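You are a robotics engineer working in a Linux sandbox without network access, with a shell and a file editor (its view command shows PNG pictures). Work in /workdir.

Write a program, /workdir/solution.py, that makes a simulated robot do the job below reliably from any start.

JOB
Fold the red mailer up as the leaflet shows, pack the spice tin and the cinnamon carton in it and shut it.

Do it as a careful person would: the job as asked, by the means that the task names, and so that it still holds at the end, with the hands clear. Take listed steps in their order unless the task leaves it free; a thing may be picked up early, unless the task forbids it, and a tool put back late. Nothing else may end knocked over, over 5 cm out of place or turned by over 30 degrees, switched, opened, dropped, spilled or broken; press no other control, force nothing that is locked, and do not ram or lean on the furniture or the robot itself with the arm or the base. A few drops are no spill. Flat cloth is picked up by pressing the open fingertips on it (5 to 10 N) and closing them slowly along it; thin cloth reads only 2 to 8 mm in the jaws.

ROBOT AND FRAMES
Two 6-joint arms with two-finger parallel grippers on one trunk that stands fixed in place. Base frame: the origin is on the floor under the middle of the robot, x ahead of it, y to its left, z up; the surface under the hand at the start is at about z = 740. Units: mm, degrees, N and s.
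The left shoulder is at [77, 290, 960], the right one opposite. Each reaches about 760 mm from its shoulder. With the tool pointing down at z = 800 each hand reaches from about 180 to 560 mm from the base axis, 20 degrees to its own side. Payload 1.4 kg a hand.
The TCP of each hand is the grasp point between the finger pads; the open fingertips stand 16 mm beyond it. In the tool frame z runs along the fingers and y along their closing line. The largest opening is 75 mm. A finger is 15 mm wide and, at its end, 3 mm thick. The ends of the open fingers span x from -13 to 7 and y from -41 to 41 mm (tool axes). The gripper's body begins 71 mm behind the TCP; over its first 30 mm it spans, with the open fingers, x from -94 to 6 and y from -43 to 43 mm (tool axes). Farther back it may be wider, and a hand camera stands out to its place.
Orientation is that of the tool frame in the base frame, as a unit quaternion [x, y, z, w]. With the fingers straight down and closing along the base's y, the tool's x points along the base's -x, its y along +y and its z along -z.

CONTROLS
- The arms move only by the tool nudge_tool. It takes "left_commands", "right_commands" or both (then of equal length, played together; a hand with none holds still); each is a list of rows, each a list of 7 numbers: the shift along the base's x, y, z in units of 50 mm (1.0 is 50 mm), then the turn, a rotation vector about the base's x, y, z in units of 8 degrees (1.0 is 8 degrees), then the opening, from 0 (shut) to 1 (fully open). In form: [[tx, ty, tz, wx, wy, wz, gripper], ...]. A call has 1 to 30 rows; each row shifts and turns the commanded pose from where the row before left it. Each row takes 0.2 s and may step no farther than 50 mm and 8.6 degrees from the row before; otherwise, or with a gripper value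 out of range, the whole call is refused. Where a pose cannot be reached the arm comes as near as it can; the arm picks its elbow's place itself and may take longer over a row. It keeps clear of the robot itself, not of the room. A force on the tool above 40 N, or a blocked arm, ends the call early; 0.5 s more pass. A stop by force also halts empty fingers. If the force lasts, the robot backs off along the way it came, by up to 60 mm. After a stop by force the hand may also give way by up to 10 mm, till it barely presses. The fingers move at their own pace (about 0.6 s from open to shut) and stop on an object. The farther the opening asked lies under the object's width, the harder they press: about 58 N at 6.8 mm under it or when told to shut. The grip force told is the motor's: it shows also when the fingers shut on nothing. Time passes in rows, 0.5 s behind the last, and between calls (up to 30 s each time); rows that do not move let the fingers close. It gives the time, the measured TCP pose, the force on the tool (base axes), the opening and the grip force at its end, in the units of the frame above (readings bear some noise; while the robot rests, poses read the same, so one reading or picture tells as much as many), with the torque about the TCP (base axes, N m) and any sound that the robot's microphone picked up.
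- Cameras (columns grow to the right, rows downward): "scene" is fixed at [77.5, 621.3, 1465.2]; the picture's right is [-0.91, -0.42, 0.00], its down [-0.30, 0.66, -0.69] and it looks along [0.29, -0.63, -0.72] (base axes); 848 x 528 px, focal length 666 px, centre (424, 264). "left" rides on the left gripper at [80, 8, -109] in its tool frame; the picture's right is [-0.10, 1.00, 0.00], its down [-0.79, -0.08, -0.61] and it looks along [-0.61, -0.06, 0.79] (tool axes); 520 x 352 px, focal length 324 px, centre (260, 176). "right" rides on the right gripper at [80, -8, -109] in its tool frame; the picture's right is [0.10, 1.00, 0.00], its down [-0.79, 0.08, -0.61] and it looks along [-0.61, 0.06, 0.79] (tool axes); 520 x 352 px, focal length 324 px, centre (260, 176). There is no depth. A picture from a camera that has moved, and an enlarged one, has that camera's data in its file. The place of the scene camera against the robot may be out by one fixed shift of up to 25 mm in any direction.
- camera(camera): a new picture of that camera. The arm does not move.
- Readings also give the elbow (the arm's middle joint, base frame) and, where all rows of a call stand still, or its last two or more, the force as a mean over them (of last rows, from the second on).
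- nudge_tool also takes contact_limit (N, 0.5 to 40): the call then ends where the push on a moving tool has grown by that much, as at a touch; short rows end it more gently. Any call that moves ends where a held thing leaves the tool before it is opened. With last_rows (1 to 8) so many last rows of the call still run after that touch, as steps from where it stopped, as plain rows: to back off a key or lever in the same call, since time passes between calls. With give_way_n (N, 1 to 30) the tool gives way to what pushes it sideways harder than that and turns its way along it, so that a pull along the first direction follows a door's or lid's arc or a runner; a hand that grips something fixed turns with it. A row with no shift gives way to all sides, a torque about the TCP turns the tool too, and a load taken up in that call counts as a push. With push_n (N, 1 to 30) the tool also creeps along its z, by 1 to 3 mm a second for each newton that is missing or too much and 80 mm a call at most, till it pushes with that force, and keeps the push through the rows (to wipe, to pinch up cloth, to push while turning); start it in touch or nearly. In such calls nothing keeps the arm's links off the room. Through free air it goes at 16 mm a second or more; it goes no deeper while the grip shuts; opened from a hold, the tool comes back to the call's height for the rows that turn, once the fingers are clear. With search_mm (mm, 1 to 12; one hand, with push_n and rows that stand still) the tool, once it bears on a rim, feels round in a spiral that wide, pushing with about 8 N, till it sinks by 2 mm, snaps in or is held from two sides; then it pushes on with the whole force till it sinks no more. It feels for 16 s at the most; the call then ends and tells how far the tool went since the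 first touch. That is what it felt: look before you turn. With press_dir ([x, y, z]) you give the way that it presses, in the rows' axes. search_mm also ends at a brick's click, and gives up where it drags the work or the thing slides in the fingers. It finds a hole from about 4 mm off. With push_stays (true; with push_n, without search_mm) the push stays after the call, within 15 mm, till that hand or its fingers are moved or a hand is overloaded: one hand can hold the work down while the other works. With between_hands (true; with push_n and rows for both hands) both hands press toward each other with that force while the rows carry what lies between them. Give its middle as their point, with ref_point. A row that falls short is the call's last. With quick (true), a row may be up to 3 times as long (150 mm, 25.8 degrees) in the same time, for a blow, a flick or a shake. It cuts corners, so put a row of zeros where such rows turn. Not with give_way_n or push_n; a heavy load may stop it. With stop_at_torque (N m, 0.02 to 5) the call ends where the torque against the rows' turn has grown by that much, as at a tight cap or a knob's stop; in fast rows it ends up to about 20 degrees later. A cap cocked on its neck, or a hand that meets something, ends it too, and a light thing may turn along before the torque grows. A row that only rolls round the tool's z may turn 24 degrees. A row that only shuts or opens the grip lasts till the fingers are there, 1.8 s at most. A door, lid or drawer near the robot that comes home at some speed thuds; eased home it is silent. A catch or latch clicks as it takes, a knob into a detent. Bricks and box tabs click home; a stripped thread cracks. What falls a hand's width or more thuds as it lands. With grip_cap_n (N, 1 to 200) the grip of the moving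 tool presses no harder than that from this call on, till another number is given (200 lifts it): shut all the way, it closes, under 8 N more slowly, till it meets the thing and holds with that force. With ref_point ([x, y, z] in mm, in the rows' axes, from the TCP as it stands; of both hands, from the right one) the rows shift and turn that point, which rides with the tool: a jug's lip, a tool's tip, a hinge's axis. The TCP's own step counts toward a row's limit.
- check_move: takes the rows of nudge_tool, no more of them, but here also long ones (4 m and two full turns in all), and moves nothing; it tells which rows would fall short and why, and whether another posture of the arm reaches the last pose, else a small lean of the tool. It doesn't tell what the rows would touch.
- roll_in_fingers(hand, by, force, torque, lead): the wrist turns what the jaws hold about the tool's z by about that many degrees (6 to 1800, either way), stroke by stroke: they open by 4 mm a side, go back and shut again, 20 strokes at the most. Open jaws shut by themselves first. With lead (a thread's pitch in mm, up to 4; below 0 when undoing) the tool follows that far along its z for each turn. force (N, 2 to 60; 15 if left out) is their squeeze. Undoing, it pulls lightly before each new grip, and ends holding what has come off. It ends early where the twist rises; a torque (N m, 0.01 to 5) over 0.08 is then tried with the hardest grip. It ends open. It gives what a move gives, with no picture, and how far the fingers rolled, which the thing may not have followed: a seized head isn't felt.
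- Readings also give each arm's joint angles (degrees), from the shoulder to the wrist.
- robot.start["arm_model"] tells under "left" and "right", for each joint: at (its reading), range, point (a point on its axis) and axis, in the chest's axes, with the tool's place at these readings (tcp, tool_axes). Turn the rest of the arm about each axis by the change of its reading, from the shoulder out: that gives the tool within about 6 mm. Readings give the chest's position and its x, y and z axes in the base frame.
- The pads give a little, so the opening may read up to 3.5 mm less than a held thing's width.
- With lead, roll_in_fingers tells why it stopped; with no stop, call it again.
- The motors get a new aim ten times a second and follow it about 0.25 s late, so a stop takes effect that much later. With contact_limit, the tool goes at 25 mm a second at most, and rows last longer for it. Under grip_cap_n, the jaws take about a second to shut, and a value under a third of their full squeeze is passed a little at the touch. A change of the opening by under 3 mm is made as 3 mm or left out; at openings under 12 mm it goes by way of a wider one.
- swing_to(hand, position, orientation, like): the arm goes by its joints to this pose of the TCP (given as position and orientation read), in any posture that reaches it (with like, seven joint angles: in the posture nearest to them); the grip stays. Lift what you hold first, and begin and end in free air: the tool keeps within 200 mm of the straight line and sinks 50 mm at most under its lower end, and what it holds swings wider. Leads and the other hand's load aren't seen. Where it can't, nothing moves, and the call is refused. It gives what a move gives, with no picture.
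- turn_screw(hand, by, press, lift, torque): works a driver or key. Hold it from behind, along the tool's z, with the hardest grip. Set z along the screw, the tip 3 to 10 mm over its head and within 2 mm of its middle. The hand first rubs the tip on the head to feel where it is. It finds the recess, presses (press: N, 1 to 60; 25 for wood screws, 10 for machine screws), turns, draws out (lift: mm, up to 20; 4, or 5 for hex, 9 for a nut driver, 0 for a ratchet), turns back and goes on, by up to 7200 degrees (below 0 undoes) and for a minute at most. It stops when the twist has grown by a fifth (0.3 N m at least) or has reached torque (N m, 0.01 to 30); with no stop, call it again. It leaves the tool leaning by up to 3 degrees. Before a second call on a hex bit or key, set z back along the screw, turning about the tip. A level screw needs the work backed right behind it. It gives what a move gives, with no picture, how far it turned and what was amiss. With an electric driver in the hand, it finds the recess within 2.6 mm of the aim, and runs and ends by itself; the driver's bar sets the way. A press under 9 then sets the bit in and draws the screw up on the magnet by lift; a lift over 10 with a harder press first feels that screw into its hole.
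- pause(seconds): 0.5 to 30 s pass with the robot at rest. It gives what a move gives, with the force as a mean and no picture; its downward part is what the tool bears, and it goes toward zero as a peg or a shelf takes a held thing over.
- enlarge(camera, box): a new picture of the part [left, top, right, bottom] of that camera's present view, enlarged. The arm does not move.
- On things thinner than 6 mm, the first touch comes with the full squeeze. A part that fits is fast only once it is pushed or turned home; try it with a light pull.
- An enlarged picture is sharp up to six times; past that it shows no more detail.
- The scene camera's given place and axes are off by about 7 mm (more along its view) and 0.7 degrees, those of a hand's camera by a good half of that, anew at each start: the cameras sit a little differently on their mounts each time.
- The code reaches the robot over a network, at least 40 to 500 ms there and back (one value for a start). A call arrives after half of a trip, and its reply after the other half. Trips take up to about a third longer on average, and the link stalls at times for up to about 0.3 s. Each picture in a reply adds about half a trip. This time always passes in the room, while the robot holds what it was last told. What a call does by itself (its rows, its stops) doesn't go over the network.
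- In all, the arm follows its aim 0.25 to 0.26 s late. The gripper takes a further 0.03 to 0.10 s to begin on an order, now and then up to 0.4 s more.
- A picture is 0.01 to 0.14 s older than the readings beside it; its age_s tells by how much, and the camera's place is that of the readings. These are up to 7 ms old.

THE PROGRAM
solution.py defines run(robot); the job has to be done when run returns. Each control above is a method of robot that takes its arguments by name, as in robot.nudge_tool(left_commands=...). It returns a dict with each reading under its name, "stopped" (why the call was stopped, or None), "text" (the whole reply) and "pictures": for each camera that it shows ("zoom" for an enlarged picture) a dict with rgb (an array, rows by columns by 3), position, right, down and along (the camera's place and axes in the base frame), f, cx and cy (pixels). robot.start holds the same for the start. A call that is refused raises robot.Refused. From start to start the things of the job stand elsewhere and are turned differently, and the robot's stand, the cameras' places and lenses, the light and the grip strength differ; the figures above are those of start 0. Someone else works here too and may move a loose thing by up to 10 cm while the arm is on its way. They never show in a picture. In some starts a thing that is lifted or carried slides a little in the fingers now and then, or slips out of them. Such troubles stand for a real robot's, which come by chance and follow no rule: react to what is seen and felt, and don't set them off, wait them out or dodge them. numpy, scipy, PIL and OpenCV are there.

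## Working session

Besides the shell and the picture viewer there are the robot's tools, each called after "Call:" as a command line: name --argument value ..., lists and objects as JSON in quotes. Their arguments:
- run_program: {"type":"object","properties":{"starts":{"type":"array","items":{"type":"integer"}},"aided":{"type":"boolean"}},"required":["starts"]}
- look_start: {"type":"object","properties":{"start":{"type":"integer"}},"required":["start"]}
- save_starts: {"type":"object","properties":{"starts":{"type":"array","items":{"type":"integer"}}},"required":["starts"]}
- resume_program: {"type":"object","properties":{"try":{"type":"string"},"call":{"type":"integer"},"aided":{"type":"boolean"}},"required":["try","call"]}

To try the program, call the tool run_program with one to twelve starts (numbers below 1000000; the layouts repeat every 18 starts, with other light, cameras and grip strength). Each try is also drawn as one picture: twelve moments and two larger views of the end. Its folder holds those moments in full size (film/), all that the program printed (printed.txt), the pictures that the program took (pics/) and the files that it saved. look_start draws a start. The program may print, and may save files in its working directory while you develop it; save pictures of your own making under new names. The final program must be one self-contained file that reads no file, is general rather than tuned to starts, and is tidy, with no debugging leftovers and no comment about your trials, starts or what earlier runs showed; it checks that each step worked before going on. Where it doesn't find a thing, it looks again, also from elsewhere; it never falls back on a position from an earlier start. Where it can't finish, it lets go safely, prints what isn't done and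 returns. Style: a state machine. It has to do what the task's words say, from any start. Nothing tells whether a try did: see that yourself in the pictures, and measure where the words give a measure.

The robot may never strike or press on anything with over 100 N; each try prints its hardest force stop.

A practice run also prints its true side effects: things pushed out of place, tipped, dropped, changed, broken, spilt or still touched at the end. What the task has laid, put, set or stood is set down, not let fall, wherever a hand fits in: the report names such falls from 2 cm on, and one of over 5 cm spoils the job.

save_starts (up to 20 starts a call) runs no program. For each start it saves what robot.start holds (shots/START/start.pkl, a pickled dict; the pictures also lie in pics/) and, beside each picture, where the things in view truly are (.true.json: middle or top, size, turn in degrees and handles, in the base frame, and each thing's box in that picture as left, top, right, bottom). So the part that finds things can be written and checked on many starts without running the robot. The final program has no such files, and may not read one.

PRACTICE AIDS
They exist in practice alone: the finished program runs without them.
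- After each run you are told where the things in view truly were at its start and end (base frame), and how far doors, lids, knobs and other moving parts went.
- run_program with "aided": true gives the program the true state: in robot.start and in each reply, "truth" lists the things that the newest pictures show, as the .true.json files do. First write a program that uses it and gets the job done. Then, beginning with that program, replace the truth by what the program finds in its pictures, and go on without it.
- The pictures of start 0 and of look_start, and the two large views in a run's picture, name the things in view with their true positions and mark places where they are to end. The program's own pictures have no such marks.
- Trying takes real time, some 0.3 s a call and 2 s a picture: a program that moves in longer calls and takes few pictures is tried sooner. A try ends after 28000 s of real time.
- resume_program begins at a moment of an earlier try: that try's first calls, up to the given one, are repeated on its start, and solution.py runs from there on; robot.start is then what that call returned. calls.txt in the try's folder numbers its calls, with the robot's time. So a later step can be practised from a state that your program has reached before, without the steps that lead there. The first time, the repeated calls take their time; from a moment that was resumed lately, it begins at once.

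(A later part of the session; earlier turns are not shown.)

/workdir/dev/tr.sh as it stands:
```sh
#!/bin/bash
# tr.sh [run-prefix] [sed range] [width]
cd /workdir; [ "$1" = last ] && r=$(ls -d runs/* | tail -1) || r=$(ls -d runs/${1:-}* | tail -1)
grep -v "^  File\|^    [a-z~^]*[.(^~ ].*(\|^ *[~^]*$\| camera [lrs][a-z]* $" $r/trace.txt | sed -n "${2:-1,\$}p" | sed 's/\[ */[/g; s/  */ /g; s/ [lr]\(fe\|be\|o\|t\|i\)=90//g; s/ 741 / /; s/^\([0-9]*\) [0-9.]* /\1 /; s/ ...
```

```bash
cd /workdir; dev/tr.sh last '9,$' 150 | grep -v "fold_wing\|fold_tuck [lr]"
```

```text
 fit 1.00/135 [390.9 8.3 1.5] f=91 b=89 lw=3
140 take l:[13 360 9] lag[2 2 1] F[1 -1 1] w75 [390 12 1 t0] 
141 take l:[13 358 8] lag[3 3 1] F[-1 -1 2] w52 [390 12 1 t0] 
142 take l:[15 359 30] lag[0 2 1] F[1 0 -4] w52 [390 12 1 t0] tin[395 372 772 -121 0]
143 put_in l:[-24 249 31] lag[4 1 2] F[-2 0 -1] w52 [390 12 1 t0] tin[357 257 773 91 2]
144 put_in l:[-2 2 100] lag[1 2 1] F[-5 5 0] w52 [390 12 1 t0] tin[387 12 840 91 8]in[-3 0 100]
145 put_in l:[-5 4 28] lag[4 0 1] F[0 1 0] w52 [390 12 1 t0] tin[384 15 768 91 8]in[-6 3 28]
146 set_down l:[-7 6 16] lag[5 -2 -1] F[0 0 4] w52 [387 12 2 t0] tin[383 17 757 91 8]in[-4 5 17]
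147 set_down l:[-16 25 79] lag[4 -4 4] F[1 -2 -3] w57 [383 12 1 t0] tin[380 18 753 91 0]in[-3 6 13]
148 put_in l:[-3 217 159] lag[3 -2 1] F[0 -1 -2] w57 [383 12 1 t0] 
--- pack_tin @148
149 close_look l:[-12 48 145] lag[2 4 0] F[-4 6 -1] w75 [383 12 1 t0] 
151 close_look l:[-3 211 159] lag[3 4 1] F[5 -2 0] w75 [383 12 1 t0] 
 fit 0.88/89 [387. 3.8 0.9] f=91 b=89 lw=3
 sight spice left [383. 7.6 90.8] mis 1.3 err [3. -10.4]
152 slide l:[8 1 14] lag[-1 3 -2] F[-1 2 0] w0 [383 12 1 t0] tin[362 16 753 90 0]in[-21 4 13]
153 slide l:[0 216 161] lag[0 -1 -1] F[4 -2 1] w0 [383 12 1 t0] 
--- pack_tin @153
154 close_look l:[-10 52 143] lag[0 0 2] F[-2 3 0] w75 [383 12 1 t0] 
156 close_look l:[0 212 158] lag[0 3 2] F[4 -1 0] w75 [383 12 1 t0] 
 fit 0.90/92 [386.2 3.4 0.8] f=91 b=90 lw=3
 sight spice left [363.5 5.7 90.1] mis 1.2 err [1.5 -10.3]
--- pack_carton @156
157 overview l:[-56 325 244] lag[2 2 0] F[-1 0 -2] w75 r:[-63 -332 241] lag[0 0 3] F[0 1 -3] w75 [383 12 1 t0] 
 sight cinna left None mis inf
 sight cinna right [459.5 -396.8 108.5] mis 1.5 err [-0.5 -9.8]
 sight cinna scene None mis inf
161 close_look r:[45 -332 97] lag[1 1 2] F[-2 -1 1] w75 [383 12 1 t0] 
 sight cinna right [458.1 -396.9 109.2] mis 1.3 err [-1.9 -9.9]
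163 put_in l:[-2 214 160] lag[2 1 0] F[1 0 1] w75 [383 12 1 t0] 
 fit 0.96/156 [385.2 3.5 1. ] f=91 b=89 lw=3
165 take r:[64 -401 6] lag[2 -1 3] F[-2 1 1] w75 [383 12 1 t0] 
166 take r:[65 -401 4] lag[1 -1 5] F[1 -1 1] w43 [383 12 1 t0] carton[462 -387 750 -70 0]
167 take r:[67 -402 25] lag[-1 0 6] F[0 1 -2] w43 [383 12 1 t0] carton[465 -388 771 -70 0]
168 put_in r:[-20 -251 31] lag[0 1 2] F[5 0 -2] w43 [383 12 1 t0] carton[369 -238 776 91 2]
169 put_in r:[-3 -6 97] lag[1 2 4] F[-4 -4 0] w43 [383 12 1 t0] carton[378 7 841 91 8]in[-5 -5 101]
170 put_in r:[35 -4 24] lag[2 0 5] F[-2 -2 1] w43 [383 12 1 t0] carton[415 9 767 92 21]in[32 -4 27]
171 set_down r:[36 -5 20] lag[1 1 -1] F[-1 0 6] w43 [383 12 1 t0] carton[416 9 764 91 21]in[33 -4 24]
172 set_down r:[12 -22 78] lag[1 1 5] F[4 4 0] w48 [384 11 2 t0] carton[418 9 753 93 0]in[34 -3 13] tin[354 14 753 89 0]in[-30 4 13]
173 put_in r:[2 -216 160] lag[-2 1 0] F[6 2 0] w48 [384 11 2 t0] 
--- pack_carton @173
174 close_look r:[-11 -54 145] lag[1 2 0] F[-5 -5 -1] w75 [384 11 2 t0] 
176 close_look r:[2 -213 157] lag[-2 -2 3] F[5 2 0] w75 [384 11 2 t0] 
 fit 0.85/93 [389.1 5.6 1.7] f=91 b=90 lw=3
 sight cinna right [422.2 5.4 -87.6] mis 1.1 err [4.2 -3.6]
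--- fold_tuck @176
177 look_at_lid l:[10 150 231] lag[0 0 -1] F[-2 1 -2] w75 r:[13 -148 230] lag[-3 -2 0] F[-5 -1 -1] w75 [384 11 2 t0] 
 fit 0.95/145 [386.4 5.2 1.6] f=91 b=90 lw=3
 fit 0.92/147 [387.1 5.2 1.5] f=91 b=90 lw=3
192 look_at_lid l:[11 149 232] lag[-1 1 -2] F[3 0 1] w75 r:[13 -150 229] lag[-3 0 1] F[5 1 1] w75 [384 5 1 t0] 
 fit 0.97/205 [386.1 -0.4 0.9] f=91 b=90 l=2 t=50 lw=3
 fit 0.98/196 [387.8 -0.3 1.1] f=91 b=90 l=2 t=50 lw=3
--- right_wing @194
196 hold_front l:[-57 56 32] lag[-2 2 -6] F[0 0 4] w2 [387 3 0 t0] carton[421 1 753 91 0]in[34 -2 13] lid=-1 tin[357 7 753 89 0]in[-30 4 13]
197 hold_front l:[-59 58 29] lag[0 0 -3] F[0 2 24] w2 [387 3 742 1 t0] 
 fit 1.00/139 [389.3 -3.5 0.2] f=91 b=90 t=50 lw=3
204 pause [388 4 742 1 t0] RLW=165
206 release_front l:[-61 60 108] lag[0 0 -2] F[1 0 -2] w40 [388 3 1 t0] lid=-1 TF=49
207 look_at_lid l:[12 149 231] lag[-2 1 -1] F[-4 0 -1] w75 r:[13 -151 228] lag[-3 1 2] F[2 0 0] w75 [388 3 1 t0] 
 fit 0.96/195 [391.7 -3.4 0.8] f=91 b=89 t=50 lw=3 rw=92
 fit 1.00/221 [391.1 -2.1 0.7] f=91 b=90 t=49 lw=3 rw=92
--- left_wing @209
211 hold_front r:[-55 -55 26] lag[-4 -3 0] F[0 0 1] w2 [393 3 743 1 t2] carton[427 0 754 92 2]in[34 -4 14] tin[364 7 756 90 2]in[-29 5 16]
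212 hold_front r:[-56 -58 20] lag[-3 0 6] F[0 0 18] w2 [393 3 2 t0] carton[427 0 753 92 0]in[34 -4 13] tin[363 6 753 90 0]in[-30 4 13]
 fit 1.00/129 [395.5 -3.1 1.5] f=91 b=89 t=49 lw=3 rw=92
219 pause [394 2 1 t0] LLW=165 lid=-2
221 release_front r:[-62 -54 105] lag[-2 -2 1] F[0 0 -2] w40 [393 3 1 t0] lid=0 TF=51
222 look_at_lid l:[11 150 229] lag[-1 0 1] F[4 -1 1] w75 r:[13 -152 228] lag[-3 2 2] F[-4 -1 -1] w75 [393 3 1 t0] lid=-1 TF=48
 fit 1.00/223 [396. -4.7 1.2] f=91 b=89 t=49 lw=80 rw=92
 fit 1.00/207 [396.5 -3.9 1.2] f=91 b=89 t=49 lw=88 rw=92
--- lower_lid @224
225 lower_lid l:[36 76 215] lag[1 -2 1] F[0 1 1] w75 [393 3 1 t0] 
226 lower_lid l:[32 10 118] lag[-5 -9 -4] F[4 1 9] w75 [401 -6 742 -1 t0] carton[435 -10 753 90 0]in[34 -3 13] lid=2 tin[372 -1 753 87 0]in[-29 4 13] 
227 lower_lid l:[37 12 114] lag[-13 -10 0] F[3 1 15] w75 [401 -6 742 -1 t0] TF=92
228 lower_lid l:[22 14 105] lag[-7 -12 0] F[-1 3 15] w75 [401 -6 -1 t0] lid=15 TF=90
229 lower_lid l:[12 10 92] lag[-4 -8 3] F[0 1 9] w75 [407 -10 -3 t0] BW=91 carton[441 -15 753 88 0]in[34 -3 13] lid=30 tin[377 -5 753 86 0]in[-30 3 13
230 lower_lid l:[7 10 79] lag[-4 -8 5] F[2 2 7] w75 [407 -10 -3 t0] lid=41
231 lower_lid l:[9 6 84] lag[-8 -4 -12] F[-1 3 12] w74 [407 -11 -4 t0] FW=91 lid=45 TF=76
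232 lower_lid l:[-30 72 189] lag[-2 2 0] F[2 -2 -1] w75 [402 -8 -1 t0] carton[437 -11 753 90 0]in[35 -2 13] lid=21 tin[373 -3 753 88 0]in[-29 4 13] TF
233 look_at_lid l:[8 152 231] lag[2 -2 -1] F[-5 1 -4] w75 r:[13 -151 229] lag[-3 1 1] F[-2 -1 -2] w75 [402 -8 -1 t0] 
 fit 0.90/166 [403.7 -18.3 -1.2] f=91 b=90 l=24 t=50 lw=88 rw=92
 fit 1.00/163 [404. -15.4 -1.3] f=91 b=90 l=23 t=50 lw=88 rw=92
--- tuck_in @235
236 tuck_in l:[9 -8 228] lag[3 -3 -1] F[0 0 1] w63 r:[78 -3 36] lag[2 1 6] F[4 -1 -1] w0 [402 -8 -1 t0] 
237 tuck_in l:[11 -10 181] lag[1 -1 4] F[7 -4 1] w63 r:[64 -3 36] lag[-1 1 6] F[4 -1 -2] w0 [402 -8 -1 t0] 
238 tuck_in l:[9 -10 177] lag[3 -1 0] F[9 -5 3] w63 r:[64 -3 36] lag[-1 1 6] F[4 0 -2] w0 [402 -8 -1 t0] TF=53
239 tuck_in l:[-8 -10 155] lag[0 -1 0] F[4 -3 2] w60 r:[64 -3 36] lag[-1 1 6] F[2 0 -2] w0 [402 -8 -1 t0] lid=32 TF=64
240 tuck_in l:[-20 -11 137] lag[-2 0 -3] F[4 -1 3] w57 r:[63 -3 36] lag[0 1 6] F[3 -1 -2] w0 [402 -8 -1 t0] lid=40 TF=71
241 tuck_in l:[-20 -11 136] lag[-2 0 -2] F[0 0 2] w57 r:[63 -3 36] lag[0 1 6] F[2 -1 -2] w0 [401 -8 -1 t0] 
242 tuck_in l:[-25 -10 126] lag[1 -1 0] F[-2 1 3] w52 r:[63 -3 36] lag[0 1 6] F[4 -1 -1] w0 [401 -8 -1 t0] carton[435 -11 753 90 0]in[34 -2 13] lid=49
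243 tuck_in l:[-29 -9 117] lag[5 -2 4] F[3 -4 3] w48 r:[63 -3 36] lag[0 1 6] F[3 0 -1] w0 [401 -8 -1 t0] lid=55 TF=78
244 tuck_in l:[-28 -9 118] lag[4 -2 2] F[3 -3 2] w48 r:[62 -2 36] lag[1 0 6] F[5 -1 -3] w0 [401 -8 -1 t0] tin[371 -3 753 88 0]in[-30 4 13]
245 tuck_in l:[-27 -9 121] lag[2 -2 0] F[-4 1 2] w48 r:[62 -2 36] lag[1 0 6] F[4 -3 -2] w0 [401 -8 -1 t0] lid=53 TF=80
246 tuck_in l:[-28 -9 113] lag[5 -2 1] F[-2 -1 4] w40 r:[61 -1 36] lag[2 -1 6] F[5 -1 -1] w0 [401 -8 -1 t0] lid=58 TF=97
247 tuck_in l:[-27 -9 113] lag[4 -2 1] F[-6 1 2] w40 r:[61 -1 36] lag[2 -1 6] F[7 -1 -1] w0 [401 -8 -1 t0] 
248 tuck_in l:[-26 -9 115] lag[2 -2 -1] F[-4 -1 2] w40 r:[61 -1 36] lag[2 -1 6] F[10 -2 -2] w0 [401 -8 -1 t0] TF=101
249 tuck_in l:[-27 -10 105] lag[-4 -1 -4] F[-2 -1 3] w40 r:[61 -1 36] lag[2 -1 6] F[9 -3 0] w0 [400 -8 -1 t0] lid=63 TF=114
250 tuck_in l:[-28 -10 103] lag[-3 -1 -2] F[-3 -1 4] w40 r:[61 -1 36] lag[2 -1 6] F[4 -2 0] w0 [400 -8 -1 t0] 
251 tuck_in l:[-28 -10 103] lag[-2 -1 -2] F[-5 2 2] w40 r:[61 -1 36] lag[2 -1 6] F[2 -3 0] w0 [400 -8 -1 t0] 
252 tuck_in l:[-33 -10 89] lag[-3 -1 -2] F[-7 1 3] w40 r:[60 -1 36] lag[3 -1 6] F[3 -3 -1] w0 [400 -8 -1 t0] lid=73 TF=113
253 tuck_in l:[-36 -11 90] lag[-6 3 -1] F[-1 2 3] w50 r:[62 -3 37] lag[1 1 5] F[-2 0 0] w0 [398 -8 -1 t0] carton[432 -11 753 90 0]in[34 -2 13] lid=68 
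254 tuck_in l:[-38 -10 85] lag[-5 2 5] F[-2 1 3] w50 [398 -8 -1 t0] FW=90 lid=80 TF=98
255 tuck_in l:[-26 -9 170] lag[0 0 5] F[-1 0 -1] w50 r:[60 -206 97] lag[0 1 5] F[3 -1 -1] w0 [398 -7 -1 t0] 
256 look_at_lid l:[12 150 229] lag[-2 0 1] F[0 0 -1] w75 r:[12 -150 227] lag[-2 0 3] F[0 0 -1] w75 [398 -7 -1 t0] 
 fit 1.00/123 [399.9 -13.8 -0.9] f=91 b=90 l=81 t=90 lw=88 rw=92
 fit 0.90/124 [400.2 -12.8 -0.7] f=91 b=90 l=81 t=91 lw=88 rw=92
--- press_lid @258
259 press_lid l:[-46 -9 94] lag[1 0 0] F[1 0 2] w50 [398 -7 -1 t0] 
260 press_lid l:[-48 -7 84] lag[2 -1 -10] F[0 3 17] w49 [398 -7 -1 t0] lid=82 TF=96
261 pause [398 -7 -1 t0] 
262 press_lid l:[-42 -10 151] lag[-1 1 2] F[-2 0 -2] w50 [398 -7 -1 t0] 
263 look_at_lid l:[10 149 226] lag[0 1 4] F[3 -1 -1] w75 r:[13 -150 227] lag[-3 0 3] F[4 0 1] w75 [398 -7 -1 t0] 
 fit 1.00/138 [400.8 -12.4 -0.8] f=91 b=90 l=83 t=92 lw=88 rw=92
 fit 0.93/128 [400.8 -12.3 -0.7] f=91 b=90 l=83 t=91 lw=88 rw=92
--- press_lid @265
266 press_lid l:[-46 -8 91] lag[1 0 0] F[-2 1 1] w50 [398 -7 -1 t0] 
267 press_lid l:[-48 -7 84] lag[3 -1 -10] F[-1 2 17] w49 [398 -7 -1 t0] 
268 pause [398 -7 -1 t0] 
269 press_lid l:[-44 -10 155] lag[1 2 -2] F[2 0 -1] w50 [398 -7 -1 t0] 
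270 look_at_lid l:[8 148 230] lag[2 2 0] F[2 -1 -1] w75 r:[12 -151 227] lag[-2 1 3] F[1 1 1] w75 [398 -7 -1 t0] 
 fit 1.00/138 [401. -11.9 -0.8] f=91 b=90 l=83 t=91 lw=87 rw=92
 fit 0.92/127 [401.1 -12.5 -0.8] f=91 b=90 l=83 t=90 lw=87 rw=92
--- press_lid @272
--- end
```

```bash
cd /workdir; ls; wc -l src/*.py dev/*.py dev/*.sh; cat src/a_geometry.py
```

```text
dev
pics
runs
shots
solution.py
src
start0
   177 src/a_geometry.py
   294 src/b_vision.py
    61 src/b_wares.py
   171 src/c_motion.py
   413 src/d_hands.py
   591 src/e_job.py
    16 dev/a1.py
    24 dev/a2.py
    21 dev/a3.py
    11 dev/a4.py
    18 dev/a5.py
    30 dev/a6.py
    31 dev/a7.py
    45 dev/a8.py
     9 dev/a9.py
    14 dev/build.py
    28 dev/cl.py
    20 dev/e1.py
    19 dev/e2.py
    28 dev/e3.py
    23 dev/e4.py
    19 dev/e5.py
    30 dev/e6.py
    40 dev/geo0.py
    20 dev/hand.py
   102 dev/harness.py
     9 dev/ld.py
   133 dev/lib0.py
    14 dev/mk.py
    82 dev/mock.py
    19 dev/model.py
    23 dev/mont.py
    57 dev/pnp.py
    16 dev/rect.py
    18 dev/t1.py
     8 dev/w.py
    21 dev/x1.py
    14 dev/x2.py
    26 dev/x3.py
    10 dev/x4.py
     5 dev/x5.py
    20 dev/x6.py
     1 dev/x7.py
    22 dev/x8.py
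    13 dev/x9.py
    18 dev/mk2.sh
     4 dev/tr.sh
  2788 total
import copy
import re

import cv2
import numpy as np
from scipy.optimize import least_squares
from scipy.spatial.transform import Rotation

# ---------------------------------------------------------------- geometry (mm, degrees)

X, Y, Z = np.eye(3)
TABLE = 740.0
HANDS = ("left", "right")
SIGN = {"left": 1, "right": -1}
OTHER = {"left": "right", "right": "left"}


def vec(*values):
    return np.array(values, float)


def unit(v):
    return np.asarray(v, float) / np.linalg.norm(v)


def sin(degrees):
    return np.sin(np.radians(degrees))


def cos(degrees):
    return np.cos(np.radians(degrees))


def rot(axis, degrees):
    return cv2.Rodrigues(np.asarray(axis, float) * np.radians(degrees))[0]


def turn_between(a, b):
    """Rotation vector, in degrees, that turns pose a into pose b."""
    return Rotation.from_matrix(b[:3, :3] @ a[:3, :3].T).as_rotvec(degrees=True)


def pose(position=(0, 0, 0), rotation=np.eye(3)):
    T = np.eye(4)
    T[:3, :3], T[:3, 3] = rotation, position
    return T


def inv(T):
    return pose(-T[:3, 3] @ T[:3, :3], T[:3, :3].T)


def apply(T, points):
    return np.asarray(points, float) @ T[:3, :3].T + T[:3, 3]


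def about(point, axis, degrees):
    R = rot(axis, degrees)
    return pose(point - R @ point, R)


def twist(six):
    return pose(six[:3], rot(six[3:], 1.0))


def frame(z, x):
    z = unit(z)
    x = unit(x - z * np.dot(x, z))
    return np.column_stack([x, np.cross(z, x), z])


def blend(a, b, share):
    return pose(a[:3, 3] + share * (b[:3, 3] - a[:3, 3]), rot(turn_between(a, b), share) @ a[:3, :3])


DOWN = frame(-Z, -X)

# ---------------------------------------------------------------- the arms

JOINT_LOW = vec(-148, -88, 2, -88, 2, -118)
JOINT_HIGH = vec(173, 118, 175, 88, 178, 118)
UPPER_ARM, FOREARM, WRIST_LINK = 264.0, 252.24, 73.9


def arm_posture(hand, T):
    """For a tool pose: the room left to the nearest limit, and a point on and the axis of each joint."""
    mirror = vec(1, SIGN[hand], 1)
    x, z = T[:3, 0] * mirror, T[:3, 2] * mirror
    base = vec(60, 300, 960)
    wrist = T[:3, 3] * mirror - 166.5 * z - 44 * x
    out = unit((wrist - base) * vec(1, 1, 0))
    across = vec(-out[1], out[0], 0)
    link = unit(z - (z @ across) * across)
    normal = np.cross(link, across)
    shoulder, fore_end = base + 20 * out, wrist - WRIST_LINK * link
    r, h = (fore_end - shoulder) @ out, (fore_end - shoulder)[2]
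    bend = np.arccos(np.clip((r * r + h * h - UPPER_ARM ** 2 - FOREARM ** 2) / (2 * UPPER_ARM * FOREARM), -1, 1))
    lift = np.arctan2(r, h) - np.arctan2(FOREARM * np.sin(bend), UPPER_ARM + FOREARM * np.cos(bend))
    elbow = shoulder + UPPER_ARM * (np.sin(lift) * out + np.cos(lift) * Z)
    pitch = np.arctan2(link @ out, link[2]) % (2 * np.pi)
    bend += np.radians(13.76)
    angles = np.degrees([-np.arctan2(out[1], out[0]), lift, bend, pitch - lift - bend,
                         np.arccos(-z @ across), np.arctan2(np.cross(normal, x) @ z, -normal @ x)])
    spare = min((angles - JOINT_LOW).min(), (JOINT_HIGH - angles).min(), (505 - np.hypot(r, h)) / 2)
    points = np.array([base, shoulder, elbow, fore_end, wrist, wrist]) * mirror
    axes = np.array([-Z, across, across, across, normal, -z]) * mirror * SIGN[hand]
    return spare, points, axes, angles


HULL = np.array([(x, side * y, z) for side in (1, -1)
                 for x, y, z in ((110, 20, -103), (110, 20, -131), (-94, 43, -54), (-94, 43, -101),
                                 (6, 43, -71), (-74, 25, -195), (-14, 25, -195))])
TRUNK_FRONT, TRUNK_TOP = 158.0, 884.0


def room(hand, T):
    """How far a tool pose keeps from the arm's limits (degrees) and from the trunk's plate (2 mm to a degree)."""
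    hull = apply(T, HULL)
    return min(arm_posture(hand, T)[0], np.maximum(hull[:, 0] - TRUNK_FRONT, hull[:, 2] - TRUNK_TOP).min() / 2)


# ---------------------------------------------------------------- the mailer
# Its frame lies on the table under the middle of the floor: u toward the lid, v to the left.

CARD = 2.8
HALF_DEPTH, HALF_WIDTH, HEIGHT, LID = 59.0, 98.3, 65.0, 114.5


def mirrored(half):
    return half + [(u, -v) for u, v in half[::-1] if v]


def blank_panels():
    """name: (parent, a point of its crease, its direction away from the crease, its outline), all when flat."""
    panels = {
        "floor": (None, (0, 0), (0, 0), mirrored([(59, 98.3), (-59, 98.3)])),
        "front": ("floor", (-59, 0), (-1, 0), mirrored([(-59, 95.5), (-124, 95.5), (-124, 10), (-117, 7), (-114, 0)])),
        "back": ("floor", (59, 0), (1, 0), mirrored([(124, 95.5), (59, 95.5)])),
        "lid": ("back", (124, 0), (1, 0), mirrored([(238.5, 87.8), (124, 87.8)])),
        "tuck": ("lid", (238.5, 0), (1, 0),
                 mirrored([(296.5, 59), (294.7, 68.2), (289.5, 76), (281.7, 81.2), (272.5, 83), (238.5, 83)])),
    }
    ear = [(121.3, 95), (119.3, 125.5), (106, 150.2), (65.3, 150.2), (62, 146.7), (62, 95)]
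    wing = [(231.3, 87), (211.8, 143.3), (174.5, 143.3), (160, 134.5), (148.7, 124.8), (138.5, 114.5),
            (131, 105), (127.5, 96), (127.5, 87)]
    for side, s in SIGN.items():
        for name, parent, v, outline in (
                ("front ear", "front", 95, [(-u, v) for u, v in ear]),
                ("back ear", "back", 95, ear),
                ("wing", "lid", 87, wing),
                ("outer", "floor", 98.3, [(60.2, 98.3), (60.2, 163.4), (-60.2, 163.4), (-60.2, 98.3)]),
                ("top", side + " outer", 163.4, [(56, 163.4), (56, 170.2), (-56, 170.2), (-56, 163.4)]),
                ("inner", side + " top", 170.2, [(56, 170.2), (52.7, 233.3), (-52.7, 233.3), (-56, 170.2)])):
            panels[f"{side} {name}"] = (parent, (0, s * v), (0, s), [(a, s * b) for a, b in outline])
    return {name: (parent, vec(*crease, CARD / 2), vec(*away, 0), np.array(outline, float))
            for name, (parent, crease, away, outline) in panels.items()}


PANELS = blank_panels()
CREASES = [name for name in PANELS if name != "floor"]
CREASE_AXIS = {name: np.cross(PANELS[name][2], Z) for name in CREASES}


def panel_poses(angles):
    """Where each panel's flat coordinates lie in the mailer's frame when it is folded by these angles."""
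    poses = {"floor": np.eye(4)}
    for name in CREASES:
        parent, crease = PANELS[name][:2]
        poses[name] = poses[parent] @ about(crease, CREASE_AXIS[name], angles.get(name, 0.0))
    return poses


def slab(outline, low, high):
    return np.array([[(u, v, z) for u, v in outline] for z in (low, high)], float)


SLABS = {name: slab(panel[3], 0, CARD) for name, panel in PANELS.items()}
```

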